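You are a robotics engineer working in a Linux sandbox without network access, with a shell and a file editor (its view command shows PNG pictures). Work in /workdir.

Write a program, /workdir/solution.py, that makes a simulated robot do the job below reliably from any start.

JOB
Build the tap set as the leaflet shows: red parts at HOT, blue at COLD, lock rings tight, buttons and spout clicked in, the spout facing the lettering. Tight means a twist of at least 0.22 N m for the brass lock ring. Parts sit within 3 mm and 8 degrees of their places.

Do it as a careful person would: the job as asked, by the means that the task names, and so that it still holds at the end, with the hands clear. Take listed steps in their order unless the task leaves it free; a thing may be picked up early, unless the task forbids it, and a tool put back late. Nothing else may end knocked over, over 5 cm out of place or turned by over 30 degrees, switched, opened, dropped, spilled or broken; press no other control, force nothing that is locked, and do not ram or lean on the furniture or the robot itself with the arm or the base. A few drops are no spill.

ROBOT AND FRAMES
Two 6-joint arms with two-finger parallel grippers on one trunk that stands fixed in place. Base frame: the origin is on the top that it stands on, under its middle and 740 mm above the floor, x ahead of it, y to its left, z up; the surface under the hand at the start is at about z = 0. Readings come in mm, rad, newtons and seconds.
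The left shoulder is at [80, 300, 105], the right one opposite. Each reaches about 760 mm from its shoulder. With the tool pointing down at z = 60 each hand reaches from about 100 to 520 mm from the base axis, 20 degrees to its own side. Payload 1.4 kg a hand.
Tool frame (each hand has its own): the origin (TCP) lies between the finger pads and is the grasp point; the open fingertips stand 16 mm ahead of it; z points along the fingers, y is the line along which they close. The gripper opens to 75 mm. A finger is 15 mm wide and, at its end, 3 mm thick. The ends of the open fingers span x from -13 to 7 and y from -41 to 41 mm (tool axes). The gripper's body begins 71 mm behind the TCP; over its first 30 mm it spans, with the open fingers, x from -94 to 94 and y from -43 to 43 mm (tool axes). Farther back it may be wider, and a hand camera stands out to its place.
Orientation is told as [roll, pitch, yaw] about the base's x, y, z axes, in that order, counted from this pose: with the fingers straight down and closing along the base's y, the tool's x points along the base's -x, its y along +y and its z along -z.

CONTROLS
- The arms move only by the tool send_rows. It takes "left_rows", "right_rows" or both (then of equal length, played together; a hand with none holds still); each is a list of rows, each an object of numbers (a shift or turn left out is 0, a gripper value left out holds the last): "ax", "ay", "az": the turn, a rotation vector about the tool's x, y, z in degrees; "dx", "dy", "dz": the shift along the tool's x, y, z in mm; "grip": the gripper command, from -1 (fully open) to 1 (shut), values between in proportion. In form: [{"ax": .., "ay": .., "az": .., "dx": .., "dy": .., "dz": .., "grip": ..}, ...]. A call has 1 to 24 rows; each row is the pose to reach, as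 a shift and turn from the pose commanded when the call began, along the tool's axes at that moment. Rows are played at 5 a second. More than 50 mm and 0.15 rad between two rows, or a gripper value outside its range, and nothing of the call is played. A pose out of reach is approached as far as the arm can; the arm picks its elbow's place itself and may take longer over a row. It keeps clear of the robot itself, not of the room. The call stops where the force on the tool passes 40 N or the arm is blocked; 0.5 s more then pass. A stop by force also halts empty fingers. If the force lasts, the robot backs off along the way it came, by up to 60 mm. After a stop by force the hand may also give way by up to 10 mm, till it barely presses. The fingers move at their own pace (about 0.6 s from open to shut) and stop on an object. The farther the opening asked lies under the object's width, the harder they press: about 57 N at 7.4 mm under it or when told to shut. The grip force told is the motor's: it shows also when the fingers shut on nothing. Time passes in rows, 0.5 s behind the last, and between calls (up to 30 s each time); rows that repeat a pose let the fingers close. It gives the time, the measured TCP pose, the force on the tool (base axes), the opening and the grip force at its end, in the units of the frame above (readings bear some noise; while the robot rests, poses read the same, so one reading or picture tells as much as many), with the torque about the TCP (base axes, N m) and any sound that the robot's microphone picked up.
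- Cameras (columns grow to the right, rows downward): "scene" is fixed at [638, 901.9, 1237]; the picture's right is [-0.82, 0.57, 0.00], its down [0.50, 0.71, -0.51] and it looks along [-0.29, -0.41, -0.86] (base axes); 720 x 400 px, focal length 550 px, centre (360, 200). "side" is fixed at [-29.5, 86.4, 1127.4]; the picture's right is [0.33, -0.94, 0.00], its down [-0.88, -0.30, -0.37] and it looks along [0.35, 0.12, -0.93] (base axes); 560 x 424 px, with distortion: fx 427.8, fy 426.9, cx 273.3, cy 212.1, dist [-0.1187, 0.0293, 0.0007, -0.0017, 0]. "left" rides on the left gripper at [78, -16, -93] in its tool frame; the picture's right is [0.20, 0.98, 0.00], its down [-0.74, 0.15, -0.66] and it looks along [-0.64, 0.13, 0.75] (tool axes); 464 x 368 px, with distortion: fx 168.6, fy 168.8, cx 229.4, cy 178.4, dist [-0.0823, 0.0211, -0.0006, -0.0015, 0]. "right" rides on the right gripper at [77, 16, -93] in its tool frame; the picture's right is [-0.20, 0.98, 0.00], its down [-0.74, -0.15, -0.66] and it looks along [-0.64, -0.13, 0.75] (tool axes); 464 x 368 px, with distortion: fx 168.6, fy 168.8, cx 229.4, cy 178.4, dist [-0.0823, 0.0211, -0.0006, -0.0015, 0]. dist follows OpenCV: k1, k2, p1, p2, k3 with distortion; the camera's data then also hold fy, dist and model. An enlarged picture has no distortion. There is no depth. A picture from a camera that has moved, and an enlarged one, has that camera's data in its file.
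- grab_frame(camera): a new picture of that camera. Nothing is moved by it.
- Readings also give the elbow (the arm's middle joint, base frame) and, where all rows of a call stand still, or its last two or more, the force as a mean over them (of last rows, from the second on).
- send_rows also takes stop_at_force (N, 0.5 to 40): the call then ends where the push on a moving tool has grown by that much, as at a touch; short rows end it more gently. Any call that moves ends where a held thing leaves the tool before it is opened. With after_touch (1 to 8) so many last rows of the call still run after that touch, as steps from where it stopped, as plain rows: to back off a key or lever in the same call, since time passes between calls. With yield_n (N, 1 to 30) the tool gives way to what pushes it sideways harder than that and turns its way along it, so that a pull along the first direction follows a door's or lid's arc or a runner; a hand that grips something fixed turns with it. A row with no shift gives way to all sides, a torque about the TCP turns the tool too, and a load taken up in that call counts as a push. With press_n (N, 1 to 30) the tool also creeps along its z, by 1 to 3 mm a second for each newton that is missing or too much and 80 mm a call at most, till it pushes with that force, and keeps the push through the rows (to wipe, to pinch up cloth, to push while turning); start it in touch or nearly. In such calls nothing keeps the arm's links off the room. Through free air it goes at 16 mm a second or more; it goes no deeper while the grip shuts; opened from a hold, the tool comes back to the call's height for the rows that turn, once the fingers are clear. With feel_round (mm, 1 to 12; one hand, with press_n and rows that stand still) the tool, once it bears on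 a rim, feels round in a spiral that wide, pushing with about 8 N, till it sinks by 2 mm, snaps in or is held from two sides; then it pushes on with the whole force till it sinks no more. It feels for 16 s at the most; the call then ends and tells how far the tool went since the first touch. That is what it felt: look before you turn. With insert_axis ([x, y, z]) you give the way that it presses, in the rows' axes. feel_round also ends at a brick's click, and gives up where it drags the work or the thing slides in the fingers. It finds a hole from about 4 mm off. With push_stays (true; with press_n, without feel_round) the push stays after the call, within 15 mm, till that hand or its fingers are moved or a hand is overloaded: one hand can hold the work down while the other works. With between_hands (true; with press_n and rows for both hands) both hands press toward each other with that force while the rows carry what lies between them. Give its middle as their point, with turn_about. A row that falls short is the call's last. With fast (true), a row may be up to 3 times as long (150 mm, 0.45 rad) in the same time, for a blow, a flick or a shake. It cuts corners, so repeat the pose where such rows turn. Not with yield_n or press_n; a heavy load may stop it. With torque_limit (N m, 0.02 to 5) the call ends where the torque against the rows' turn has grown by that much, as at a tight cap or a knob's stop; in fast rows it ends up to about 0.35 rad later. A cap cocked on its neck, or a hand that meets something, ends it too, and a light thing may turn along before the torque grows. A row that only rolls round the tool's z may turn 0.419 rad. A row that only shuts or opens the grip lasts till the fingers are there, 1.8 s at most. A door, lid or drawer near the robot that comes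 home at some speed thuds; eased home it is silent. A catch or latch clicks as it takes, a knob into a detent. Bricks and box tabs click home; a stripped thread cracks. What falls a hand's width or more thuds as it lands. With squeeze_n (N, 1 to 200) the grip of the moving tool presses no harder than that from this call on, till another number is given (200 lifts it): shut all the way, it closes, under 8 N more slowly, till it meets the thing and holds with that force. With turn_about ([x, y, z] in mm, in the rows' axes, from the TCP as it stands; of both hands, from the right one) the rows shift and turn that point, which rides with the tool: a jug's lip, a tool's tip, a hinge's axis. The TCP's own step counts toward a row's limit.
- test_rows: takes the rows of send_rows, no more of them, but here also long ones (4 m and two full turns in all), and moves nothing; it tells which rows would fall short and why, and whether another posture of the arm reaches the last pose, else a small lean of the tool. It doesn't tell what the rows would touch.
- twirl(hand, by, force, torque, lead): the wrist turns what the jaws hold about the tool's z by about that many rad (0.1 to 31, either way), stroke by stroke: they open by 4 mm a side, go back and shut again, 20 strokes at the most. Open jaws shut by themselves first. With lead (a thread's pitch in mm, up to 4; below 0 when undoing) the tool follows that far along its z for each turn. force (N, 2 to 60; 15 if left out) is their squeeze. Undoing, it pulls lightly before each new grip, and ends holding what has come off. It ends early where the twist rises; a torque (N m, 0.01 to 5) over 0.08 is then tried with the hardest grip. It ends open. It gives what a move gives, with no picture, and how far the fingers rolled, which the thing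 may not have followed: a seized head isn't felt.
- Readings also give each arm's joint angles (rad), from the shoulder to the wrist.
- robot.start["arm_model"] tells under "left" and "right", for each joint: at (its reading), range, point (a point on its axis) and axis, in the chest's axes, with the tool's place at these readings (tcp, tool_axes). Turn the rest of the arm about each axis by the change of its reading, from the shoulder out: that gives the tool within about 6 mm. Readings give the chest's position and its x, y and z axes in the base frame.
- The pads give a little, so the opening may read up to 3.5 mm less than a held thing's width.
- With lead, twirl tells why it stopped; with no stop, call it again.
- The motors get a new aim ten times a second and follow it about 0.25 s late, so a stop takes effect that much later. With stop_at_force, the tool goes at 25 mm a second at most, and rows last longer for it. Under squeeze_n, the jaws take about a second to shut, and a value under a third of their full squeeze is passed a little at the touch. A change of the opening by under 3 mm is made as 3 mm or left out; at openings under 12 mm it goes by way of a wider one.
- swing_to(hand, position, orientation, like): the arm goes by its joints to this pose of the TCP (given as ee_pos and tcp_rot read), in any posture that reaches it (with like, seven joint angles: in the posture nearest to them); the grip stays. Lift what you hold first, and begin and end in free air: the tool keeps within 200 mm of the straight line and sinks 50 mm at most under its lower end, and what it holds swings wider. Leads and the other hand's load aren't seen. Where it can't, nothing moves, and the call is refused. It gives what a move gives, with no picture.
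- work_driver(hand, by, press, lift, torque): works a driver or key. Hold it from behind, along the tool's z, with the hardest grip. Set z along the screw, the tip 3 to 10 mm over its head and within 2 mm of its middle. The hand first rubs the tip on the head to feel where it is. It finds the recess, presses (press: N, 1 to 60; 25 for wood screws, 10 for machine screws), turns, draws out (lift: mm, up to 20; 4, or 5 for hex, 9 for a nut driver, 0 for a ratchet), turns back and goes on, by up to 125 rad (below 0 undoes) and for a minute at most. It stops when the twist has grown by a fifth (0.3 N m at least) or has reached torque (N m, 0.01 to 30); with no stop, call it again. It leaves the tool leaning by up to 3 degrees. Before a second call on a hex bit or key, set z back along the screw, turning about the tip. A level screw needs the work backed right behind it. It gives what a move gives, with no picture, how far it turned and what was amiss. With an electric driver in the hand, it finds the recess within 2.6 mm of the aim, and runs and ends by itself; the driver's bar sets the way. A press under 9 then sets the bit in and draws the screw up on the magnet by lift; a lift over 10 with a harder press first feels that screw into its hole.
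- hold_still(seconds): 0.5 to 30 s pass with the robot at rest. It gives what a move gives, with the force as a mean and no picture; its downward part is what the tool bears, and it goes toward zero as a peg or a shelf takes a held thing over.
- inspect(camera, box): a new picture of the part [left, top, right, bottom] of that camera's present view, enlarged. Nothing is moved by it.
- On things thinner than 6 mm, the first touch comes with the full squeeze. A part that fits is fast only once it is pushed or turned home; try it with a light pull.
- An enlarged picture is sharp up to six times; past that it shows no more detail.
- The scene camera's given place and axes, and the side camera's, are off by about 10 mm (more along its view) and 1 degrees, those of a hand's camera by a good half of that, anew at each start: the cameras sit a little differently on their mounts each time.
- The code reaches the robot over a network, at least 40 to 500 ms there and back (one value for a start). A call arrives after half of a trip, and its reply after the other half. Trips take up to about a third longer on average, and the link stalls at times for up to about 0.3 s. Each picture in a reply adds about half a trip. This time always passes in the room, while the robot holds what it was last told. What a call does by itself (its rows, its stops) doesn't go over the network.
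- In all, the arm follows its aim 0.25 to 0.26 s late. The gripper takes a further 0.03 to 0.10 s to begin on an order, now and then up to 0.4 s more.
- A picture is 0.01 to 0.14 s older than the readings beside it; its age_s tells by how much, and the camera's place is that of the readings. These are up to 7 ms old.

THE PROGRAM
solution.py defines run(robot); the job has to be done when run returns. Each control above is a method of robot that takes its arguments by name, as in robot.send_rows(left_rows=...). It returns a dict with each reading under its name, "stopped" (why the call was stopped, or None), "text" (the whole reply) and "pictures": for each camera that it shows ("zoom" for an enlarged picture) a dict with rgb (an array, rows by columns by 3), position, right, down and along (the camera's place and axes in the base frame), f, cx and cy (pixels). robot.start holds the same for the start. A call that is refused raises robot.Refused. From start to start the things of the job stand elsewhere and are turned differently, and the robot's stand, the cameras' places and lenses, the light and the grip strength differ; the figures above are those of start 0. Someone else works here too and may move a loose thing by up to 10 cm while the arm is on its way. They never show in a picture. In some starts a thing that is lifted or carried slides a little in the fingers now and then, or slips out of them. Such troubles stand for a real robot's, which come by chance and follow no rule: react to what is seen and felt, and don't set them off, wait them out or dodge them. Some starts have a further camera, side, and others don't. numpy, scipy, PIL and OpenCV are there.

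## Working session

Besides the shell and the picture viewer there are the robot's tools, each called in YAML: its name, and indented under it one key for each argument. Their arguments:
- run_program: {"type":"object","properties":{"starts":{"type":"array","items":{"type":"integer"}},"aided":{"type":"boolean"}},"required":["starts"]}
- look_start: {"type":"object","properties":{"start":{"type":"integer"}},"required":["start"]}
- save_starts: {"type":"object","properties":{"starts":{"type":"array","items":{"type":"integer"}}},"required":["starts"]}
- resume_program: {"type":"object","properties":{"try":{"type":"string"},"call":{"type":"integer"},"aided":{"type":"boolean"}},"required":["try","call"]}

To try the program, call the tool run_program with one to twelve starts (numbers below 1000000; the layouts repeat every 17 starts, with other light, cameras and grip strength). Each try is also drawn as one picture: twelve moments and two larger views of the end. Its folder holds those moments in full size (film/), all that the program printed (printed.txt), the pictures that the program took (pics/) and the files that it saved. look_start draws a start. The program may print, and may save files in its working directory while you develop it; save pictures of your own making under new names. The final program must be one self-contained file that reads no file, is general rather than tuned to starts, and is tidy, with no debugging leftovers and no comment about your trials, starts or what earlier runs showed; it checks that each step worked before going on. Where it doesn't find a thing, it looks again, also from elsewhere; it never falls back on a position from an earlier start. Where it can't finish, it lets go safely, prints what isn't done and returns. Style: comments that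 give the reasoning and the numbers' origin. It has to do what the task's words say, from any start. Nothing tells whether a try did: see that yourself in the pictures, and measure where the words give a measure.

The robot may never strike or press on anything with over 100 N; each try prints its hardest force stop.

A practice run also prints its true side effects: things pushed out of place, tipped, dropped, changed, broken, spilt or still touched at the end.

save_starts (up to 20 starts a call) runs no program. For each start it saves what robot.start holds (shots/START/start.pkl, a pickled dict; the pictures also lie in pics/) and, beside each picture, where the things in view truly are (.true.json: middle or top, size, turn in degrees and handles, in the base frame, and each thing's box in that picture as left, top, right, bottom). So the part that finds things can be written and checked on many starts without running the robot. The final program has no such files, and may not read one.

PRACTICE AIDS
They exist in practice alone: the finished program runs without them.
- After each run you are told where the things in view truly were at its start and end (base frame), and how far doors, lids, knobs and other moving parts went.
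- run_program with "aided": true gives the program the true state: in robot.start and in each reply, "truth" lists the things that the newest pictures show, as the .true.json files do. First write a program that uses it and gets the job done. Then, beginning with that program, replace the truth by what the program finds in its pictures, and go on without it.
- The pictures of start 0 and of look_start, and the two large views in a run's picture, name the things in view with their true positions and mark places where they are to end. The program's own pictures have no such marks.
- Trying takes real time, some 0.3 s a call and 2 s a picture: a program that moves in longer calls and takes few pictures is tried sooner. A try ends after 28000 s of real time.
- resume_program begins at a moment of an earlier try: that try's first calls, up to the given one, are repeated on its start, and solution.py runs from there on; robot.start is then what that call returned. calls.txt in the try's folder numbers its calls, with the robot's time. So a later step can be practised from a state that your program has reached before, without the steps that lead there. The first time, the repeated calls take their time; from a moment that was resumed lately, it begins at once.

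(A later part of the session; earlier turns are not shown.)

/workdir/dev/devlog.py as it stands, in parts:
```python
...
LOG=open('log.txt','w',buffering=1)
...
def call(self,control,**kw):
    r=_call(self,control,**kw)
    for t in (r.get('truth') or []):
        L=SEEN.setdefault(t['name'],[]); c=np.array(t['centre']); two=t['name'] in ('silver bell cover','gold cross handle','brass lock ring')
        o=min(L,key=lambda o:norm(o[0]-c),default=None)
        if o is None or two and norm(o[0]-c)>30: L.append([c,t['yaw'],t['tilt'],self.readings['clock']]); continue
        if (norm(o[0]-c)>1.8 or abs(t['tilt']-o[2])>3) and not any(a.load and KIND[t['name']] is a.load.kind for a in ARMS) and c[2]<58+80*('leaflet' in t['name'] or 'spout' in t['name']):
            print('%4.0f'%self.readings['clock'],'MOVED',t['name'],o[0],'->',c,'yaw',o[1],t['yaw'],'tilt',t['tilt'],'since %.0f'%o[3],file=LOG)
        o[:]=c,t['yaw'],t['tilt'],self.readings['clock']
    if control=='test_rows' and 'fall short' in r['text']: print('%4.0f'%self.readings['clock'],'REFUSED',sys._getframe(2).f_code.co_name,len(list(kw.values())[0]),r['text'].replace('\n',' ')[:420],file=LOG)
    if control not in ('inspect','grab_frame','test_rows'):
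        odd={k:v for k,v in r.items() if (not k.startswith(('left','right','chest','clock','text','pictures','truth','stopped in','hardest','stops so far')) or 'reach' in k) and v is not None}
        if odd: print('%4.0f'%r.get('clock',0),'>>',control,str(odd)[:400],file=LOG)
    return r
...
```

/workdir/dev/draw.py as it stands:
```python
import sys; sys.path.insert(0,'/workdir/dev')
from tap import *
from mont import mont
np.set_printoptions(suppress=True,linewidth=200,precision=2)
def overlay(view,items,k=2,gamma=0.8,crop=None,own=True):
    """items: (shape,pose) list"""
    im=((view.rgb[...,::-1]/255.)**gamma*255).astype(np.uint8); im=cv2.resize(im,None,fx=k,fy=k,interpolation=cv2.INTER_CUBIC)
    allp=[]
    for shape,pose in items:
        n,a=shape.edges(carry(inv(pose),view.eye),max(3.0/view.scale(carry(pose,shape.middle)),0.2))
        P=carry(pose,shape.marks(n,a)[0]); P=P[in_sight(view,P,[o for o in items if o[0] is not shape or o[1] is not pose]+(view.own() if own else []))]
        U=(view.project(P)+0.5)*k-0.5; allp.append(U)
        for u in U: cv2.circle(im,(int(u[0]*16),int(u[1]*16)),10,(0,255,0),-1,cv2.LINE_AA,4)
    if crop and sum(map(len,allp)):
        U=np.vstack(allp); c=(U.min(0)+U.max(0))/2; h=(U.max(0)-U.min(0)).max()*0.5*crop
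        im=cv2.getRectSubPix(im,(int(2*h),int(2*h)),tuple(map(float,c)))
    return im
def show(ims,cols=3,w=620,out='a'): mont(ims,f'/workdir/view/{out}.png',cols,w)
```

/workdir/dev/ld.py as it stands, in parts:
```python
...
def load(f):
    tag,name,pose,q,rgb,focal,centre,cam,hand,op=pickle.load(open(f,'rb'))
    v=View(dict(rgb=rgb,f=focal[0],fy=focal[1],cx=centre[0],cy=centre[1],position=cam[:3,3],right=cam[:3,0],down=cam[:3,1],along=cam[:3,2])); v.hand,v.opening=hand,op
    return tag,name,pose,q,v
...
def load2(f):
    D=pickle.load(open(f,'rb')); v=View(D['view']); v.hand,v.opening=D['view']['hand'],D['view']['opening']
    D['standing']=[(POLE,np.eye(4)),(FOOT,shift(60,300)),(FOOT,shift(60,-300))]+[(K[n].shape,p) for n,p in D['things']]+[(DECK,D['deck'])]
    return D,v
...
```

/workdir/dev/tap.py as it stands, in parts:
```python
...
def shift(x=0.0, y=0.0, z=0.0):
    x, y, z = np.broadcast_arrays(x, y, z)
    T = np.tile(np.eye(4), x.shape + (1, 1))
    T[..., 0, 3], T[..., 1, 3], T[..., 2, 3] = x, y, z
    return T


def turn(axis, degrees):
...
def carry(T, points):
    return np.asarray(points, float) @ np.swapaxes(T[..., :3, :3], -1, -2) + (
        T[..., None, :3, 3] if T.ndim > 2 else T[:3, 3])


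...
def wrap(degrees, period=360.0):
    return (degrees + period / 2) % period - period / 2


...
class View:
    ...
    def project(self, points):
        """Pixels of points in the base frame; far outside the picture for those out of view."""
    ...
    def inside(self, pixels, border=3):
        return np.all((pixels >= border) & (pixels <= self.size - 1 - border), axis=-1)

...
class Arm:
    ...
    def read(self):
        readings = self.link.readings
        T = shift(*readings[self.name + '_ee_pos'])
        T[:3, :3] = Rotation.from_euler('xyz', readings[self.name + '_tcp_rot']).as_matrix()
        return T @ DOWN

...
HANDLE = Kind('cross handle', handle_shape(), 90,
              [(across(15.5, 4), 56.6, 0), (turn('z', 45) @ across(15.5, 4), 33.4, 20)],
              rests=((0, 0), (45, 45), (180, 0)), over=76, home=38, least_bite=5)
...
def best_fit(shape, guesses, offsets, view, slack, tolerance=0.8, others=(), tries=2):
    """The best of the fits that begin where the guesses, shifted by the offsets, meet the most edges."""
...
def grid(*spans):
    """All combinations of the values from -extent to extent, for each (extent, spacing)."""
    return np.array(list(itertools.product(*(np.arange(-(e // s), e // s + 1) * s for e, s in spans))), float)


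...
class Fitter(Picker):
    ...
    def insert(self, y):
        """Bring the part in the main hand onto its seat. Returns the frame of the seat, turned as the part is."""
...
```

```bash
cd /workdir && awk '/STEP cross handle/{f=1} f' runs/062_start2106/log.txt | grep -v -E "spare|try " | cut -c1-200 | head -50; cat src/e_room.py
```

```text
 986 STEP cross handle 100.00
 986 room [118.03 210.07 302.99] 0 [118.03 210.07 302.99]
 986 costs 250.61 242.99 93.10
 986 push 0.00 [ 15.39 -42.29   0.  ] 15.46
 986 grip right cross handle [ 320.82 -259.34   11.36] lean 15.46 opening 0.00
 994 >> send_rows {'stopped': 'stopped in row 4 (right hand): the force on the tool passed its limit at 40 N (the readings are from after the stop); the commanded pose is now the measured one'}
 994 TROUBLE the right arm stopped: stopped in row 4 (right hand): the force on the tool passed its limit at 40 N (the readings are from after the stop); the commanded pose is now the measured one
1006 #126 scan right [ 291. -182.  313.] cpu 97
1006 #127 seed right [ 291. -182.  313.] cpu 97
1006 FOUND cross handle [ 320.74 -258.74   11.33]
1006 STEP cross handle 100.00
1006 room [118.03 210.07 302.99] 0 [118.03 210.07 302.99]
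1006 costs 179.10 178.47 95.48
1006 push 75.00 [15.39 42.29  0.  ] 8.56
1006 grip right cross handle [ 320.74 -258.74   11.33] lean 8.56 opening 75.00
1017 #129 seen cross handle 0.72 [-0.75  2.71  2.11 -0.21  0.24  0.19]
1025 in [ 0.44  0.25  0.32 -0.09  0.16 -0.03]
1030 pushed [ 1.39 -3.29 -0.82  0.45  0.2  -0.14]
1031 costs 45.29 inf inf
1031 grip right cross handle [ 333.65 -215.11   11.34] lean 0.50 opening 49.00
1036 #130 seen cross handle 0.68 [-11.    -6.7    1.98   0.09  -0.02 -26.12]
1036 costs 52.23 inf inf
1036 grip right cross handle [ 331.16 -227.74   11.34] lean 0.50 opening 49.00
1042 #131 seen cross handle 0.69 [-0.08 -1.15  2.07 -0.16  0.23 -0.43]
1051 in [ 0.25  0.43 -0.39 -0.01  0.07  0.  ]
1054 #132 held cross handle 0.60 [ 0.83 -0.36 -2.06 -1.   -0.7  -0.25] [-1.12  0.33 24.95]
1065 #133 held cross handle 0.62 [-0.32  0.33  0.37  0.33  0.6  -0.  ] [-0.66  0.34 24.6 ]
1065 #134 seat seat 0.64 [-0.94 -0.37 -0.16  0.05  0.08  0.02]
1076 low [-0.49  1.04 38.57 -0.04 -0.02 -0.05] [-0. -0.]
1080 #135 seat seat 0.64 [-1.73 -0.44 -0.32 -0.04  0.17  0.  ]
1080 #136 on cross handle 0.71 [-0.27  0.49  1.32 -0.84 -0.73  0.  ]
1080 confirm [-0.27  0.49  1.32 -0.84 -0.73  0.09]
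1080 STEP cross handle -100.00
1080 room [302.99 210.07 118.03] 0 [302.99 210.07 118.03]
1080 costs 9.18 inf inf
1080 grip right cross handle [  87.33 -627.41   11.67] lean 2.42 opening 73.00
1088 #137 seen cross handle 0.65 [ 0.42  2.78  4.17  0.1  -1.16 -0.23]
1094 in [-0.39  0.29  0.28  0.14  0.02  0.16]
1098 #138 held cross handle 0.63 [ 0.72 -0.6  -1.48 -0.75 -0.8   0.24] [-0.22  0.72 19.69]
1106 #139 held cross handle 0.65 [-0.1  -0.04  0.03 -0.1   0.22  0.23] [-0.25  0.62 19.66]
1106 #140 seat seat 0.61 [-0.28  0.45  0.44  0.03  0.22  0.09]
1121 low [ 0.16  0.74 38.69 -0.37  0.01 -0.06] [ 0. -0.]
1124 #141 seat seat 0.64 [-0.65  0.29  0.16  0.02  0.25  0.21]
1124 #142 on cross handle 0.67 [ 0.39  0.88  1.64 -1.25  0.26  0.16]
1124 confirm [ 0.39  0.88  1.64 -1.25  0.26  0.04]
1124 STEP red button 100.00
1124 room [118.03 210.07 302.99] 0 [118.03 210.07 302.99]
1124 costs 25.79 inf inf
1124 grip right red button [ 121.11 -126.3     6.46] lean 1.40 opening 33
1133 #143 seen red button 0.71 [-1.18 -0.33  2.4   0.42  0.41  2.14]
# ----------------------------------------------------------------------------------------------
# Room to move
# ----------------------------------------------------------------------------------------------

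@functools.lru_cache(64)
def cloud(shape, spacing):
    return shape.scatter(int(shape.areas.sum() / spacing ** 2))[0]


def dense(shape, pose):
    return carry(pose, cloud(shape, 1.2 if shape.radius < 180 else 2.5))


@functools.lru_cache(64)
def hand_cloud(opening):
    """Points on the hand, densest at the fingertips, which come nearest to things."""
    corners = prism(HULL, DARK).skins[0][0][1:-1]
    rails = [np.linspace(a, b, n).reshape(-1, 3) for a, b, n in zip(corners[:-1], corners[1:], (2, 12, 7, 2))]
    tip = np.linspace(corners[-2:, :2].reshape(-1, 3), corners[-2:, :1:-1].reshape(-1, 3), 2).reshape(-1, 3)
    finger = np.vstack([*rails, tip, corners.mean(axis=1)]) + [0, opening / 2, 0]
    # The bulky parts count 4 mm larger than they are, since they are farther from what the camera measures.
    lattice = grid((1, 0.5), (1, 0.5), (1, 1))
    bulk = [shape.middle + (shape.high - shape.low + 8) / 2 * lattice for shape in (BODY, CAMERA, WRIST)]
    return np.vstack([finger, finger * [1, -1, 1], *bulk])


class Heights:
    """The height of whatever stands at each place, for keeping clear of it."""

    CELL, CORNER, SIZE = 2.0, np.array([-300.0, -1100.0]), (650, 1100)

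    def __init__(self, things, below=np.inf):
        self.maps = {0: np.zeros(self.SIZE, np.float32)}
        for shape, pose in things:
            points = dense(shape, pose)
            points = points[points[:, 2] < below]
            np.maximum.at(self.maps[0], self.cells(points), points[:, 2].astype(np.float32))

    def cells(self, points):
        index = np.clip(((points[..., :2] - self.CORNER) / self.CELL).astype(int), 0, np.subtract(self.SIZE, 1))
        return index[..., 0], index[..., 1]

    def at(self, points, margin):
        """The greatest height within this margin of each point."""
        if margin not in self.maps:
            disc = cv2.getStructuringElement(cv2.MORPH_ELLIPSE, (2 * int(margin / self.CELL) + 1,) * 2)
            self.maps[margin] = cv2.dilate(self.maps[0], disc)
        return self.maps[margin][self.cells(points)]

    def distances(self, points):
        """How far each point is, along the table, from the nearest thing."""
        bare = (self.maps[0] == 0).astype(np.uint8)
        return self.CELL * cv2.distanceTransform(bare, cv2.DIST_L2, 5)[self.cells(points)]

    def clearance(self, poses, points, margin):
        """For each pose, how far the lowest of the points stays over what is within the margin."""
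        placed = carry(poses, points)
        return np.min(placed[..., 2] - self.at(placed, margin), axis=-1)

    def shows(self, eyes, points):
        """Whether nothing stands between each eye and each point."""
        ways = unit(eyes[..., None, :] - points)
        between = (points + ways * d for d in (8, 16, 28, 42, 60, 80, 110, 150))
        return np.all([self.at(p, 2) <= p[..., 2] + 2 for p in between], axis=0)


class Undercut:
    """Heights for fingertips that may reach under the deck's plate, which begins 39 mm over the table."""

    def __init__(self, heights, things):
        self.high, self.low = heights, Heights(things, 37)

    def at(self, points, margin):
        return np.where(points[..., 2] < 33, self.low.at(points, margin), self.high.at(points, margin))


class Cover:
    """What the known things hide in a view, in cells of 0.01 rad, with a rim of one cell for their errors."""

    def __init__(self, view, things):
        self.view, self.cell = view, view.focal[0] / 100
        self.depth = np.full((view.size[::-1] / self.cell).astype(int) + 1, 1e4, np.float32)
        points = np.vstack([dense(*thing) for thing in things])
        pixels = view.project(points)
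        seen = view.inside(pixels, 0)
        np.minimum.at(self.depth, self.cells(pixels[seen]), norm(points[seen] - view.eye, axis=1).astype(np.float32))
        self.depth = cv2.erode(self.depth, np.ones((3, 3)))

    def cells(self, pixels):
        index = (np.clip(pixels, 0, self.view.size - 1) / self.cell).astype(int)
        return index[..., 1], index[..., 0]

    def shows(self, points, pixels):
        return self.view.inside(pixels) & (norm(points - self.view.eye, axis=-1) < self.depth[self.cells(pixels)] + 12)


def arm_depths(arm, poses, heights):
    """For each pose of the hand, how deep the arm's links (35 mm in radius) reach into what stands below them."""
    bones = arm.bones(poses)
    return np.max(heights.at(bones, 36) + 35 - bones[..., 2], axis=-1)


def plan_route(arm, goal, heights, points, unseen):
    """True poses from where the arm is to the goal that keep these points (tool axes) and the arm well clear, also
    of parts not yet seen, which may stand 'unseen' mm high."""
    def depths(poses, margin):
        return np.maximum(-heights.clearance(poses, points, margin), arm_depths(arm, poses, heights))

    ends = np.array([arm.pose, goal])
    a, b = joints = arm.joints(ends)
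    folded = arm.joints(arm.around(0, 200, 270, 35))
    shares = np.r_[0:1:6j, 1.08:1.92:13j, 2:3:6j]
    refused = []
    for boldness in (1, 2, 3):
        # Two waypoints: each end drawn some way toward a high, folded posture, and a little at random.
        draws = RANDOM.random((160, 2, 8))
        draws[0, :, :2] = 0
        vias = joints + draws[..., :1] * (folded - joints) * [0, 1, 1, 1, 0.7, 0]
        vias += boldness * draws[..., 1:2] * (draws[..., 2:] - 0.5) * [20, 30, 30, 30, 20, 0]
        vias[1:] = np.clip(vias[1:], *(arm.limits + [8, -8]).T)
        knots = np.concatenate([np.tile(a, (len(vias), 1, 1)), vias, np.tile(b, (len(vias), 1, 1))], axis=1)
        poses = arm.chain(np.maximum(1 - np.abs(shares[:, None] - np.arange(4)), 0) @ knots)[0]
        lengths = norm(np.diff(carry(poses, [(0, 0, 0), (0, 0, -150)]), axis=1), axis=-1).mean(axis=-1)
        # The arm trails and cuts corners by up to 20 mm.
        lack = (np.maximum(depths(poses, 6) + 10, 0) + 0.15 * np.maximum(depths(poses, 24) + 10, 0)
                + 0.5 * np.maximum(5 - arm.room(poses), 0) + 0.03 * np.maximum(unseen + 10 - lowest(poses, points), 0))
        costs = np.sum(lengths * (1 + (lack[:, 1:] + lack[:, :-1]) / 2), axis=1)
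        ways = [np.concatenate([arm.joint_way(A, B) for A, B in zip(best[:-1], best[1:])])
                for best in arm.chain(knots[np.argsort(costs)[:5]])[0]]
        ways = [way for way in ways if depths(way, 6).max() < max(depths(ends, 6).max() + 3, 0)]
        for way in ways:
            if arm.allows(way):
                return way
        refused += ways
    if refused:      # the robot then leaves out only what it must
        return refused[0]
    raise Trouble('the %s arm finds no free way' % arm.name)
```

```bash
cd /workdir && sed -i "s/'hardest','stops so far')/'hardest','stops so far','head pan')/" dev/devlog.py && python3 - <<'EOF'
import re
s=open('/workdir/dev/devlog.py').read()
s=s.replace("        o[:]=c,t['yaw']","        if 'handle' in t['name'] and c[2]>100 and o[0][2]>100 and abs(wrap(t['yaw']-o[1]))>1.5 and not any(a.load and a.load.kind is HANDLE for a in ARMS): print('%4.0f'%self.readings['clock'],'TURNED',c,o[1],t['yaw'],'since %.0f'%o[3],file=LOG)\n        o[:]=c,t['yaw']")
open('/workdir/dev/devlog.py','w').write(s)
EOF
awk '/STEP red button/{f=1} f' runs/062_start2028/log.txt | grep -v -E "spare|try |head pan" | cut -c1-160 | head -80; ls runs/062_start2028/pics | tail -5; ls runs/062_start2028/pics | wc -l
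```

```text
1067 STEP red button 100.00
1067 room [ 70.89 170.08 269.85] -50 [116.35 213.27 312.06]
1067 costs 35.87 inf inf
1067 grip right red button [ 210.35 -193.1     6.26] lean 0.04 opening 33
1075 #124 seen red button 0.76 [-0.65 -0.24  2.66 -0.05  0.1   0.35]
1083 in [ 0.39  0.24  0.22 -0.19  0.28 -0.1 ]
1086 #125 held red button 0.79 [-0.31 -0.15 -0.29 -0.32 -0.14 -0.07] [-0.21  0.22 17.07]
1097 #126 held red button 0.78 [-0.05 -0.05  0.   -0.08  0.07 -0.12] [-0.14  0.25 17.07]
1097 #127 seat seat 0.66 [-0.04  0.14  0.3  -0.2   0.18 -0.15]
1107 low [-0.14  0.54 60.71  0.16 -0.03 -0.12] [0. 0.]
1108 press 6 [-0.5  0.2  4.1] [ 0.63  0.92 60.3   0.19 -0.24 -0.24]
1110 press 10 [0.4 0.3 7.2] [ 0.58  0.52 59.1   0.02 -0.35 -0.19]
1114 #128 seat seat 0.66 [-0.07  0.74 -0.16 -0.2   0.24  0.1 ]
1114 #129 on red button 0.77 [-0.01 -0.17  0.9  -0.35  0.27  0.37]
1114 confirm [-0.01 -0.17  0.9  -0.35  0.27  0.05]
1114 STEP blue button -100.00
1114 room [269.85 170.08  70.89] -50 [312.06 213.27 116.35]
1114 costs 132.46 176.36 inf
1114 grip right blue button [ 267.86 -225.34    6.28] lean 29.99 opening 33
1136 #130 seen blue button 0.80 [-0.57  0.01  1.15 -0.02 -0.06  1.29]
1148 in [ 1.34 -0.88 -1.74  0.15  0.35 -0.15]
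1149 MOVED blue button [ 266. -226.    6.] -> [ 266. -224.    6.] yaw -48.0 -48.0 tilt 0 since 1148
1151 #131 held blue button 0.74 [-1.2   0.41  0.85  0.17  0.09 -0.19] [ 3.15  0.41 19.35]
1161 #132 held blue button 0.74 [ 0.35 -0.01 -0.18  0.16  0.02 -0.23] [ 2.94  0.4  19.67]
1161 #133 seat seat 0.64 [-0.31  1.14 -0.13 -0.04  0.01  0.27]
1171 low [ 0.32  0.26 61.22 -0.02 -0.37  0.16] [-0. -0.]
1173 press 6 [-0.5  1.3  5.4] [-0.53 -0.46 59.51  0.05  0.15  0.11]
1177 #134 seat seat 0.64 [-0.79 -0.31  0.41  0.03 -0.03  0.07]
1177 #135 on blue button 0.73 [ 0.08  0.45  0.52 -0.12  0.3   1.85]
1177 confirm [ 0.07  0.45  0.52 -0.12  0.3   2.21]
1177 STEP collar 0.00
1177 room [170.08 170.08 170.08] 0 [170.08 170.08 170.08]
1177 costs 99.01 inf inf
1177 grip right collar [491.67  46.12   7.29] lean 30.58 opening 70
1186 #136 seen collar 0.74 [-1.85  0.73 -5.95 -0.59  0.95 -0.32]
1197 in [ 0.84  1.    1.62 -0.04 -0.11  0.04]
1199 MOVED gold spout collar [491.  47.   7.] -> [491.  49.   7.] yaw 152.0 151.0 tilt 0 since 1197
1201 #137 held collar 0.80 [ 2.64  0.9  -1.45  0.3  -0.03 -0.07] [ 0.78  0.43 18.64]
1212 #138 held collar 0.77 [-0.09 -0.04  0.03 -0.08 -0.01  0.64] [ 0.85  0.4  18.57]
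1212 #139 seat seat 0.75 [-0.75 -0.54  0.24 -0.01  0.07 -0.08]
1222 low [-0.29 -0.38 -0.02  0.1  -0.1  -0.1 ] [-0.  0.]
1226 #140 seat seat 0.75 [-0.88 -0.53  0.13  0.    0.06 -0.03]
1226 #141 on collar 0.80 [ 0.33 -0.57  0.18 -0.    0.15  0.23]
1226 confirm [ 0.33 -0.57  0.18 -0.    0.15  0.04]
1226 STEP spout 0.00
1226 costs 23.65 inf inf
1226 grip right spout [362.82 -76.85  69.29] lean 10.19 opening 37
1235 #142 seen spout 0.63 [-1.3   0.1  -1.83  0.06  0.01 -0.23]
1243 in [ 0.65  0.26  0.34  0.03 -0.04  0.15]
1247 #143 held spout 0.56 [-0.12  0.52  0.16  0.31  0.56 -0.82] [ 9.29  0.52 76.84]
1259 #144 held spout 0.66 [10.88 -0.96  0.18 -0.65 -9.01 -0.61] [-1.49 -0.61 78.2 ]
1259 #145 seat seat 0.68 [-0.06 -1.32 -0.14 -0.02  0.12 -0.08]
1269 low [ 3.86 -0.57 12.65 -0.24 -0.78 -0.1 ] [-0.  0.]
1272 low [ 6.03  0.06 12.64  0.01 -1.05 -0.05] [1.74 0.98]
1280 low [ 2.11  0.39 12.61  0.01 -1.12 -0.16] [-1.72  1.02]
1287 low [ 2.97 -2.85 12.88  0.03 -1.08 -0.16] [-0.03 -2.  ]
1295 low [ 3.5   2.5  12.6   0.12 -1.05  0.18] [0.03 2.  ]
1304 low [-0.39  0.43 -5.94  0.24 -0.02  0.01] [-1.74 -0.98]
1307 MOVED silver spout [ 302. -301.  118.] -> [ 298. -300.  115.] yaw -90.0 -90.0 tilt 4 since 1306
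1309 grip right spout [ 299.69 -300.04  112.6 ] lean 11.10 opening 37
1314 #146 seat seat 0.71 [-0.23 -0.28  0.18 -0.    0.12  0.15]
1314 #147 on spout 0.59 [ 1.33 -3.01  1.09 -1.23 -1.22 -0.65]
1324 in [ 0.22  0.02  0.51 -0.03 -0.06 -0.19]
1325 turn spout -0.07 -0.86 0.00 [ 1.36 -2.98  1.08 -1.18 -1.22 -0.01] [-0.39  0.   77.97]
1334 press 8 [1.8 1.1 8. ] [ 0.71 -0.68 -7.55 -0.1   0.07  0.03]
1335 press 13 [ 0.   0.6 11.7] [ 0.25 -0.09 -8.14 -0.11  0.18  0.09]
1336 press 18 [-0.4  0.1 14. ] [ 0.2   0.17 -8.63  0.01  0.07  0.04]
1338 press 23 [-2.7 -0.9 18.9] [ -0.6    1.12 -10.1    0.05   0.36   0.11]
1346 #148 seat seat 0.73 [-0.07 -0.8   1.39  0.01 -0.02  0.14]
1346 #149 on spout 0.62 [-1.22  0.42 -2.17 -0.37  1.05  0.22]
1346 confirm [-1.22  0.42 -2.17 -0.37  1.05  0.45]
END 140.314257729
887_zoom.png
909_zoom.json
909_zoom.png
910_zoom.json
910_zoom.png
314
```

```bash
cd /workdir && cat > /tmp/h.py <<'EOF'
import sys; sys.path.insert(0,'/workdir/dev')
from ld import *
run=sys.argv[1]; y=float(sys.argv[2]); ims=[]
for n in range(int(sys.argv[3]),int(sys.argv[4])):
    try: D,v=load2(f'runs/{run}/{n:03d}.pkl')
    except FileNotFoundError: break
    H=[p for k,p in D['things'] if k=='cross handle' and norm(gap(D['deck']@shift(y=y),p)[:2])<5]
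    if not H: continue
    h=H[0]
    if not v.inside(v.project(carry(h,HANDLE.shape.middle)),10): continue
    f=best_fit(HANDLE.shape,h@turn('z',np.arange(-12,13,4)),grid((5,1),(5,1),(0,1)),v,[3,3,2,0.3,0.3,5])
    print(n,D['tag'],D.get('name'),'%.2f'%f.quality,gap(h,f.pose).round(1))
EOF
python3 /tmp/h.py 062_start2028 100 106 150; grep -E "^1(2[2-9]|3)" runs/062_start2028/moves.txt | cut -c1-150 | head -60
```

```text
106 on cross handle 0.68 [ 0.3 -1.   0.6 -0.5  0.4 -0.7]
126 held red button 0.54 [-0.3  1.3  2.  -0.3 -0.1 -0.4]
127 seat seat 0.54 [ 0.2  0.5  0.9 -0.7 -0.5  0.4]
128 seat seat 0.60 [-0.   1.7  1.8 -0.7 -0.4  0.3]
129 on red button 0.61 [-0.1  1.9  2.1 -0.7 -0.2 -0.2]
144 held spout 0.44 [-0.3 -1.2  0.9  0.6 -0.5  7.1]
149 on spout 0.48 [-1.8 -1.3  2.3 -0.2 -0.5  7.4]
1220 r glide lower 3 at [ 330.  -300.8   80. ] q [  1. -19. 118.  50.   2.  -1.] cmd-read [-0.06  0.18  0.39  0.33  0.04 -0.09] F [1.8 0.3 1.1]
1221 r glide lower 3 at [ 329.8 -300.2   73.5] q [  1. -18. 120.  48.   2.  -1.] cmd-read [-0.12  0.27  0.52  0.13  0.15 -0.09] F [1.2 0.3 0.4]
1222 r glide lower 3 at [ 330.6 -301.2   73. ] q [  1. -18. 120.  47.   2.  -1.] cmd-read [-0.01  0.42  0.74  0.01  0.01  0.05] F [1.8 1.2 4.8]
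1224 r glide let_go 2 at [ 330.9 -301.2   73.3] q [  1. -18. 120.  47.   2.  -1.] cmd-read [-0.17 -0.28 -0.07  0.01 -0.08  0.02] F [ 0.8  1.2 -0.6]
1226 r glide let_go 4 at [ 318.3 -301.    96.4] q [  1. -23. 117.  54.   2.  -1.] cmd-read [-0.1  -0.41 -0.27  0.16  0.02 -0.11] F [ 0.2  0.3 -0.5]
1235 r follow route 17 at [367.3 -50.6 131.4] q [ 42.  27.  53.  90.  -5. -41.] cmd-read [-0.    0.23  0.35 -0.53 -0.4  -0.14] F [-4.3 -3.6 -3.1]
1238 r settle go_in 8 at [367.4 -49.2 116.3] q [ 42.  27.  57.  86.  -5. -41.] cmd-read [-0.1  -0.13  0.24 -0.36 -0.08  0.1 ] F [-0.2  0.5 -0.5]
1240 r glide reach 6 at [370.1 -44.1  80.3] q [ 42.  28.  64.  78.  -5. -40.] cmd-read [ 0.32  0.64  0.04 -0.14 -0.05  0.34] F [1.5 0.7 1.9]
1241 r glide reach 2 at [368.8 -45.   80.3] q [ 42.  28.  63.  79.  -5. -40.] cmd-read [ 0.42  0.38 -0.38 -0.02 -0.11  0.35] F [-2.6 -3.5 -2.3]
1242 r glide reach 2 at [369.7 -41.8  80.6] q [ 42.  28.  64.  78.  -5. -40.] cmd-read [ 0.23  0.07 -0.5   0.19 -0.17  0.17] F [1.5 0.9 0.5]
1243 r glide reach 2 at [368.4 -43.3  80.5] q [ 42.  28.  64.  78.  -5. -40.] cmd-read [ 0.08  0.6  -0.7   0.53 -0.09 -0.18] F [-0.8 -1.5  0.4]
1245 r glide reach 2 at [367.9 -39.7  80.3] q [ 43.  30.  60.  82.  -4. -39.] cmd-read [ 0.16  1.32 -1.49  1.26  0.12  0.41] F [-2.5 -2.9  0.5]
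1247 r glide lift 7 at [367.8 -40.4 110.6] q [ 43.  31.  52.  89.  -4. -39.] cmd-read [ 0.16  0.28 -1.09  0.82  0.02  0.17] F [-3.1 -2.1 -3.9]
1254 r follow route 16 at [ 340.2 -299.4  159.7] q [ 1.  2. 79. 88.  2. -2.] cmd-read [-0.21  0.5  -0.54  0.91 -0.15 -0.02] F [-0.3  1.1 -0.4]
1257 r settle insert 8 at [ 339.4 -299.1  156.2] q [ 1.  3. 79. 89.  2. -2.] cmd-read [-0.17 -0.45 -0.38  0.38  0.04  0.08] F [ 0.3 -0.6 -1.4]
1259 r settle insert 8 at [ 338.8 -299.7  157.9] q [ 1.  3. 79. 89.  2. -2.] cmd-read [-0.13 -0.58 -0.34  0.27  0.13  0.04] F [-0.2  0.5 -1.6]
1264 r glide reach 4 at [ 340.5 -301.6  156.5] q [ 1. 11. 71. 97.  1. -3.] cmd-read [-0.32  0.33 -0.84  0.94 -0.33 -0.4 ] F [-3.2  1.3 -2.9]
1265 r glide lower 3 at [ 343.7 -301.6  152.2] q [ 1. 11. 72. 96.  1. -3.] cmd-read [-0.15 -0.26  0.6   0.12 -0.13 -0.14] F [3.8 2.  1.2]
1266 r glide lower 3 at [ 343.5 -301.1  148.6] q [ 1. 11. 73. 95.  1. -3.] cmd-read [-0.26 -0.29  0.8  -0.14 -0.14 -0.13] F [-0.3  0.3 -0.3]
1268 r glide lower 3 at [ 342.9 -301.3  147.1] q [ 1. 11. 73. 95.  1. -3.] cmd-read [-0.23 -0.37  1.37 -0.83 -0.15 -0.11] F [3.4 0.2 3.2]
1269 r glide lower 3 at [ 343.  -301.7  147. ] q [ 1. 11. 73. 95.  1. -3.] cmd-read [-0.18 -0.34  1.68 -1.1  -0.21 -0.11] F [4.2 1.1 5.5]
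1270 r glide reach 2 at [ 342.1 -301.   150. ] q [ 1. 11. 72. 96.  1. -3.] cmd-read [ 0.05  0.09 -0.63  0.68 -0.25  0.05] F [-3.9  0.3 -4.1]
1271 r glide lower 3 at [ 345.  -301.3  147.2] q [ 1. 11. 72. 95.  1. -3.] cmd-read [ 0.04 -0.35  1.06 -0.45  0.03  0.16] F [4.2 0.  4.1]
1272 r glide lower 3 at [ 344.8 -301.4  147. ] q [ 1. 11. 73. 95.  1. -3.] cmd-read [ 0.06 -0.11  1.42 -0.8   0.04  0.19] F [5.1 0.3 6.7]
1274 r glide reach 2 at [ 337.9 -301.   149.1] q [ 1. 11. 73. 96.  1. -3.] cmd-read [ 0.13 -1.21 -0.29  0.3   0.01  0.26] F [ 0.2  0.7 -3. ]
1275 r glide reach 2 at [ 340.2 -300.9  149.8] q [ 1. 11. 73. 96.  1. -3.] cmd-read [ 0.07 -0.98 -0.16  0.33 -0.1   0.13] F [ 1.3  0.3 -2.6]
1276 r glide reach 2 at [ 339.9 -300.5  149.9] q [ 1. 11. 73. 96.  1. -3.] cmd-read [-0.   -0.55 -0.15  0.86 -0.05  0.15] F [ 2.  -0.8 -0.4]
1277 r glide reach 2 at [ 339.4 -301.   149. ] q [ 1. 11. 73. 96.  1. -3.] cmd-read [-0.01 -0.6  -0.36  1.1  -0.07  0.21] F [3.1 0.8 0.4]
1278 r glide reach 2 at [ 338.8 -300.3  149.5] q [ 1. 11. 73. 96.  1. -3.] cmd-read [ 0.05 -0.43 -0.62  0.95 -0.1   0.  ] F [-2.1  0.3 -2.8]
1279 r glide lower 3 at [ 340.8 -301.1  147.2] q [ 1. 10. 74. 94.  1. -3.] cmd-read [ 0.1   0.01  0.68  0.03 -0.02  0.03] F [1.4 0.6 2.5]
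1280 r glide lower 3 at [ 340.8 -301.1  147. ] q [ 1. 10. 74. 94.  1. -3.] cmd-read [ 0.09  0.    1.19 -0.44 -0.02  0.08] F [1.6 1.  4. ]
1282 r glide reach 2 at [ 338.7 -305.   149.1] q [-0. 11. 73. 96.  1. -4.] cmd-read [ 0.09  0.4  -1.31  1.23  0.14  0.08] F [-3.   1.3 -3.2]
1283 r glide reach 2 at [ 340.5 -304.1  150. ] q [ 0. 11. 72. 96.  1. -4.] cmd-read [ 0.37 -0.08 -0.63  0.83  0.14  0.36] F [-2.7 -0.3 -3.2]
1284 r glide reach 2 at [ 341.  -303.8  150.1] q [ 0. 11. 72. 96.  1. -4.] cmd-read [ 0.3  -0.73 -0.27  0.67 -0.06  0.01] F [ 1.2 -0.9 -0.8]
1285 r glide reach 2 at [ 340.4 -303.8  150.3] q [ 0. 11. 72. 96.  1. -4.] cmd-read [ 0.25 -0.36 -0.29  0.83 -0.05  0.11] F [-0.3  0.2 -2.2]
1286 r glide lower 3 at [ 341.8 -304.   147.4] q [ 0. 11. 73. 95.  1. -4.] cmd-read [ 0.23  0.02  0.45  0.08 -0.01  0.21] F [ 1.5 -1.   2.6]
1287 r glide lower 3 at [ 341.7 -304.3  147.2] q [ 0. 10. 74. 95.  1. -4.] cmd-read [ 0.31  0.23  0.86 -0.29  0.01  0.17] F [2.7 0.1 4.9]
1288 r glide reach 2 at [ 338.7 -299.7  150.8] q [ 1. 11. 72. 96.  1. -3.] cmd-read [ 0.31  0.38 -1.03  0.95 -0.02  0.44] F [-3.2 -0.7 -3.8]
1290 r glide reach 2 at [ 340.7 -299.6  150.8] q [ 1. 11. 72. 96.  1. -3.] cmd-read [ 0.04  0.13 -0.66  0.64 -0.26  0.25] F [-1.9 -0.8 -3. ]
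1290 r glide reach 2 at [ 340.4 -299.8  151. ] q [ 1. 11. 72. 96.  1. -3.] cmd-read [-0.02 -0.37 -0.1   0.5  -0.42  0.08] F [-1.6 -0.5 -3.1]
1292 r glide reach 2 at [ 341.3 -300.   150.8] q [ 1. 11. 72. 96.  1. -3.] cmd-read [ 0.19 -0.46 -0.06  0.53 -0.23  0.11] F [-0.5  1.1 -1.2]
1293 r glide reach 2 at [ 341.  -299.7  150.8] q [ 1. 11. 72. 96.  1. -3.] cmd-read [ 0.36 -0.27 -0.06  0.93  0.1   0.33] F [ 2.5 -1.2 -0.3]
1294 r glide lower 3 at [ 342.6 -299.3  147.2] q [ 1. 11. 73. 95.  1. -3.] cmd-read [ 0.14 -0.22  0.71  0.01 -0.03  0.25] F [ 4.  -0.3  3.1]
1295 r glide lower 3 at [ 342.3 -299.1  147. ] q [ 1. 11. 73. 95.  1. -3.] cmd-read [ 0.1   0.19  1.1  -0.36 -0.01  0.32] F [ 4.1 -0.5  5.3]
1296 r glide reach 2 at [ 337. -301.  149.] q [ 1. 11. 73. 96.  1. -3.] cmd-read [-0.3   0.26 -1.16  1.11  0.16 -0.25] F [-4.8  0.7 -4.8]
1297 r glide reach 2 at [ 338.9 -301.4  150.8] q [ 1. 11. 73. 96.  1. -3.] cmd-read [-0.27  0.14 -0.61  0.88  0.12 -0.17] F [-3.9  0.6 -3.4]
1298 r glide reach 2 at [ 338.7 -302.5  151. ] q [ 0. 11. 73. 96.  1. -4.] cmd-read [-0.09 -0.2  -0.09  0.52  0.17  0.08] F [-1.9  0.9 -1.7]
1300 r glide reach 2 at [ 338.7 -301.9  151. ] q [ 1. 11. 73. 96.  1. -4.] cmd-read [ 0.02 -0.06 -0.03  0.44  0.19  0.4 ] F [-1.2  0.2 -3.1]
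1301 r glide reach 2 at [ 339.2 -303.   150.9] q [ 0. 11. 72. 96.  1. -4.] cmd-read [ 0.07 -0.13  0.14  0.4   0.22  0.42] F [-1.8 -0.3 -2.5]
1302 r glide lower 3 at [ 339.3 -302.1  142.9] q [ 0. 11. 74. 94.  1. -3.] cmd-read [ 0.06 -0.15 -0.31  0.57  0.16  0.17] F [ 1.4 -0.2 -0.6]
1303 r glide lower 3 at [ 339.6 -302.1  135.1] q [ 0. 11. 76. 93.  1. -4.] cmd-read [ 0.09 -0.29 -0.05  0.39  0.21  0.19] F [ 2.   0.7 -0.3]
1304 r glide lower 3 at [ 339.7 -301.3  128.4] q [ 1. 11. 78. 91.  1. -3.] cmd-read [-0.06 -0.27  0.25  0.13  0.21  0.1 ] F [ 1.   0.4 -0.3]
1306 r glide let_go 2 at [ 339.3 -301.1  128.6] q [ 1. 11. 78. 91.  1. -3.] cmd-read [-0.03 -0.26 -0.36  0.53  0.01  0.11] F [-1.1 -0.6 -1.9]
1309 r glide let_go 6 at [ 345.4 -300.7  174.3] q [  1.  12.  65. 101.   1.  -3.] cmd-read [-0.23  0.39 -0.56  0.41  0.06 -0.03] F [-3.  -1.  -1.5]
1314 r follow route 6 at [ 326.8 -300.4  173.7] q [ 1. -2. 80. 90.  1. -1.] cmd-read [ 0.34 -0.58  0.57 -0.32  0.4   0.04] F [ 2.4 -1.   1.6]
1319 r settle go_in 8 at [ 327.2 -301.2  165.8] q [ 1. -3. 83. 87.  3. -1.] cmd-read [ 0.1  -0.23  0.4  -0.19  0.05  0.14] F [ 2.4 -0.2  1.1]
1321 r settle go_in 8 at [ 327.4 -300.5  163.8] q [ 2. -3. 84. 86.  3. -0.] cmd-read [ 0.   -0.11  0.29 -0.12  0.04  0.  ] F [2.5 0.8 1.5]
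1323 r glide reach 6 at [ 334.8 -301.1  129.4] q [ 1. -2. 91. 78.  3. -0.] cmd-read [-0.11  0.3   0.69 -0.64  0.01 -0.32] F [-0.4 -0.2  1. ]
1324 r glide reach 2 at [ 335.2 -301.6  127.8] q [ 1. -2. 91. 78.  3. -1.] cmd-read [-0.11 -0.01  0.31 -0.22  0.02 -0.08] F [0.7 0.6 0.1]
1327 r glide turn_home 6 at [ 340.7 -300.9  126.9] q [ 1.  3. 86. 82.  2. -2.] cmd-read [ 0.04  0.06 -0.18  0.59 -0.4  -0.38] F [-0.9  1.2  0.3]
```

```bash
cd /workdir && awk '$1>=1112 && $1<=1215' runs/062_start2028/moves.txt | cut -c1-150; awk '$1>=984 && $1<=1000' runs/062_start2106/moves.txt | cut -c1-150; grep -n -E "^ *(9[89][0-9])" runs/062_start2106/calls.txt | head; head -3 runs/062_start2106/calls.txt
```

```text
1114 r glide let_go 6 at [ 344.6 -196.5  179. ] q [ 14.  11.  66. 102.   2.  57.] cmd-read [-0.27  0.02  0.2  -0.26  0.06 -0.1 ] F [-3.  -1.  -2.6]
1136 r follow route 11 at [ 240.5 -225.4   58.6] q [ 31. -35. 131.  56.  16.  25.] cmd-read [ 0.38 -0.33  0.28 -0.04  0.32  0.21] F [ 1.8 -0.2  1.1]
1139 r settle go_in 8 at [ 244.7 -225.9   51.1] q [ 30. -34. 133.  53.  15.  23.] cmd-read [ 0.08  0.02  0.05  0.06 -0.04 -0.1 ] F [-0.1  0.7  1. ]
1141 r settle go_in 8 at [ 244.3 -226.    49.2] q [ 30. -34. 133.  53.  15.  23.] cmd-read [ 0.24 -0.23 -0.05  0.29  0.17  0.19] F [0.7 0.1 0. ]
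1143 r glide reach 6 at [ 259.4 -226.9   20.7] q [ 27. -28. 137.  43.  14.  21.] cmd-read [ 0.01  0.52  0.48 -1.12 -0.18 -0.06] F [-6.5  1.   7.1]
1144 r glide reach 2 at [ 259.2 -226.2   20.5] q [ 27. -28. 137.  42.  14.  21.] cmd-read [ 0.01  0.57  0.5  -1.37 -0.24  0.11] F [-3.5 -1.5  5.8]
1146 r glide reach 2 at [ 259.4 -226.7   20.4] q [ 27. -28. 137.  42.  14.  21.] cmd-read [ 0.01  0.67  0.53 -1.6  -0.15  0.03] F [-7.2  0.6  6.7]
1147 r glide reach 2 at [ 259.3 -226.4   20.4] q [ 27. -28. 137.  42.  14.  21.] cmd-read [ 0.19  0.79  0.55 -1.85  0.11  0.33] F [-4.8 -1.9  7.6]
1148 r glide reach 2 at [ 259.3 -226.4   20.4] q [ 27. -28. 137.  42.  14.  21.] cmd-read [ 0.02  0.9   0.58 -2.12 -0.03  0.21] F [-5.1 -1.6  6.1]
1151 r glide lift 7 at [ 260.1 -224.8   53.2] q [ 27. -30. 131.  51.  13.  20.] cmd-read [ 0.18 -0.29 -0.52  0.18  0.2   0.27] F [-0.9  0.6 -2. ]
1156 r follow route 11 at [ 333.2 -400.5  152.5] q [-19. -15. 100.  64.   2.  -2.] cmd-read [ 0.3   0.71 -0.22  0.11 -0.37  0.2 ] F [0.1 1.8 2. ]
1158 r settle insert 8 at [ 334.3 -399.   148.9] q [-19. -15. 100.  64.   2.  -2.] cmd-read [ 0.07  0.09 -0.38  0.24 -0.2   0.06] F [ 0.7 -0.4  0.3]
1161 r settle insert 8 at [ 333.5 -397.7  149.4] q [-19. -15. 100.  64.   2.  -2.] cmd-read [ 0.08  0.08 -0.42  0.08  0.01  0.08] F [ 0.4 -1.5 -0.6]
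1163 r glide reach 2 at [ 334.4 -395.5  148.1] q [-18. -15. 100.  64.   2.  -2.] cmd-read [-0.04 -0.55  0.37 -0.49  0.17 -0.36] F [ 1.9 -1.9  2. ]
1164 r glide reach 2 at [ 334.3 -396.4  147.9] q [-18. -15. 100.  64.   2.  -2.] cmd-read [-0.38 -0.46  0.36 -0.36 -0.06 -0.28] F [1.9 0.5 1.3]
1165 r glide reach 2 at [ 334.1 -396.8  147.8] q [-19. -15. 100.  64.   2.  -2.] cmd-read [-0.23 -0.37  0.41 -0.23 -0.01 -0.17] F [0.7 0.8 1.6]
1166 r glide reach 2 at [ 334.1 -396.8  147.8] q [-19. -15. 100.  64.   2.  -2.] cmd-read [-0.08 -0.37  0.49 -0.22  0.23 -0.13] F [0.6 0.6 0.8]
1168 r glide reach 2 at [ 334.  -396.6  146.6] q [-19. -15. 100.  63.   2.  -2.] cmd-read [-0.12 -0.45  0.38 -0.11  0.24 -0.17] F [1.  0.3 1.1]
1169 r glide lower 3 at [ 332.9 -396.9  140.9] q [-19. -15. 102.  62.   2.  -2.] cmd-read [-0.13  0.15  0.73  0.27 -0.2   0.  ] F [ 0.4 -0.2  2.7]
1170 r glide lower 3 at [ 333.4 -397.1  136.1] q [-19. -15. 103.  61.   2.  -2.] cmd-read [-0.05  0.07  1.03  0.09 -0.05  0.07] F [0.8 0.7 4.8]
1171 r glide lower 3 at [ 333.5 -396.6  135.9] q [-19. -15. 103.  61.   2.  -2.] cmd-read [-0.13  0.48  1.07  0.07 -0.02  0.09] F [-0.1  0.   5.7]
1173 r glide press 3 at [ 332.6 -397.1  134.2] q [-19. -15. 103.  61.   2.  -2.] cmd-read [0.15 0.81 1.54 2.72 0.02 0.09] F [-0.5  1.3  5.4]
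1174 r glide let_go 2 at [ 333.  -397.7  135.2] q [-19. -15. 103.  61.   2.  -3.] cmd-read [-0.02  0.03  0.15 -0.01 -0.    0.1 ] F [ 0.1  0.2 -0.8]
1177 r glide let_go 6 at [ 310.6 -389.9  171.9] q [-19. -19.  98.  71.   2.  -2.] cmd-read [ 0.01 -0.12 -0.97  0.58  0.03  0.1 ] F [-0.2  0.8 -1.4]
1186 r follow route 17 at [465.8  36.1  60.5] q [44. 42. 47. 63. 18. 29.] cmd-read [ 0.57  0.24  0.66 -1.09 -0.22 -0.05] F [-4.3 -3.8 -2.1]
1189 r settle go_in 8 at [468.9  39.9  39. ] q [44. 45. 47. 61. 18. 29.] cmd-read [ 0.39  0.18 -0.94  0.7  -0.08  0.24] F [2.9 3.3 2.4]
1191 r settle go_in 8 at [467.1  45.6  44.9] q [44. 45. 45. 62. 18. 30.] cmd-read [ 0.1   0.02  0.27 -0.15 -0.08 -0.15] F [2.2 3.  1.1]
1193 r glide reach 6 at [482.   46.3   9.2] q [43. 50. 44. 59. 17. 28.] cmd-read [-0.21  0.77 -0.28 -0.51 -0.23 -0.25] F [-1.6 -1.4  0.7]
1194 r glide reach 2 at [485.8  48.8  16. ] q [43. 50. 43. 59. 17. 29.] cmd-read [-0.16 -1.01  1.36 -1.   -0.17 -0.09] F [1.  1.5 0.1]
1195 r glide reach 2 at [484.9  48.2  12.5] q [43. 50. 44. 58. 18. 29.] cmd-read [-0.17 -1.08  1.15 -0.57 -0.26 -0.3 ] F [-0.3  0.6 -0.3]
1196 r glide reach 2 at [484.1  47.3   9.3] q [43. 50. 44. 58. 18. 29.] cmd-read [-0.22 -1.05  0.58  0.09 -0.32 -0.35] F [3.5 4.  0.1]
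1197 r glide reach 2 at [484.1  47.1   9.4] q [43. 50. 44. 58. 17. 29.] cmd-read [-0.23 -0.97 -0.01  0.62 -0.32 -0.37] F [1.9 2.7 0.4]
1201 r glide lift 6 at [479.6  43.8  38.4] q [43. 50. 38. 66. 17. 29.] cmd-read [-0.02 -0.1  -0.87  0.39 -0.01 -0.19] F [-2.2 -2.2 -2.2]
1207 r follow route 15 at [ 331.6 -301.3  107.1] q [  1. -19. 112.  56.   2.  -2.] cmd-read [ 0.45 -0.72  0.38 -0.37  0.42  0.07] F [ 1.7 -0.2  0.6]
1210 r settle insert 8 at [ 331.3 -299.3  105.4] q [  2. -19. 112.  56.   2.  -2.] cmd-read [-0.34 -0.5  -0.22  0.19 -0.22 -0.16] F [-0.2  0.1 -0.6]
1212 r settle insert 8 at [ 330.3 -300.5  108.5] q [  1. -19. 112.  56.   2.  -2.] cmd-read [-0.08 -0.3  -0.09 -0.25  0.07  0.05] F [-1.5  0.  -0.6]
1215 r glide reach 2 at [ 332.  -300.9  105.5] q [  1. -19. 113.  55.   2.  -1.] cmd-read [-0.01 -0.42  0.25 -0.23  0.29  0.46] F [ 0.5 -0.8  0.8]
 986 r glide let_go 4 at [ 237.4 -299.2  101.8] q [ -0. -13. 107.  84.   0.   0.] cmd-read [ 0.07 -0.68 -0.27  0.07 -0.01  0.03] F [ 0.   0.4 -1.5]
 994 r follow route 13 at [ 238.8 -298.7  110.8] q [  0. -14. 105.  85.   0.  -1.] cmd-read [ 21.29  35.24 -22.37   1.18   5.25   1.57] F [-0.8  0.3 -
 997 r glide let_go 2 at [ 238.7 -298.8  110.7] q [  0. -14. 105.  85.   0.  -1.] cmd-read [ 0.04 -0.06 -0.01  0.05  0.05  0.05] F [ 0.4 -0.5 -0.1]
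1000 r glide let_go 6 at [ 238.1 -298.6  155. ] q [  1. -13.  95.  95.   0.  -1.] cmd-read [-0.1   0.27 -0.5   0.38 -0.01  0.02] F [-2.  -0.8 -1.9]
1 1.0 s send_rows
2 3.0 s send_rows
3 3.2 s inspect
```

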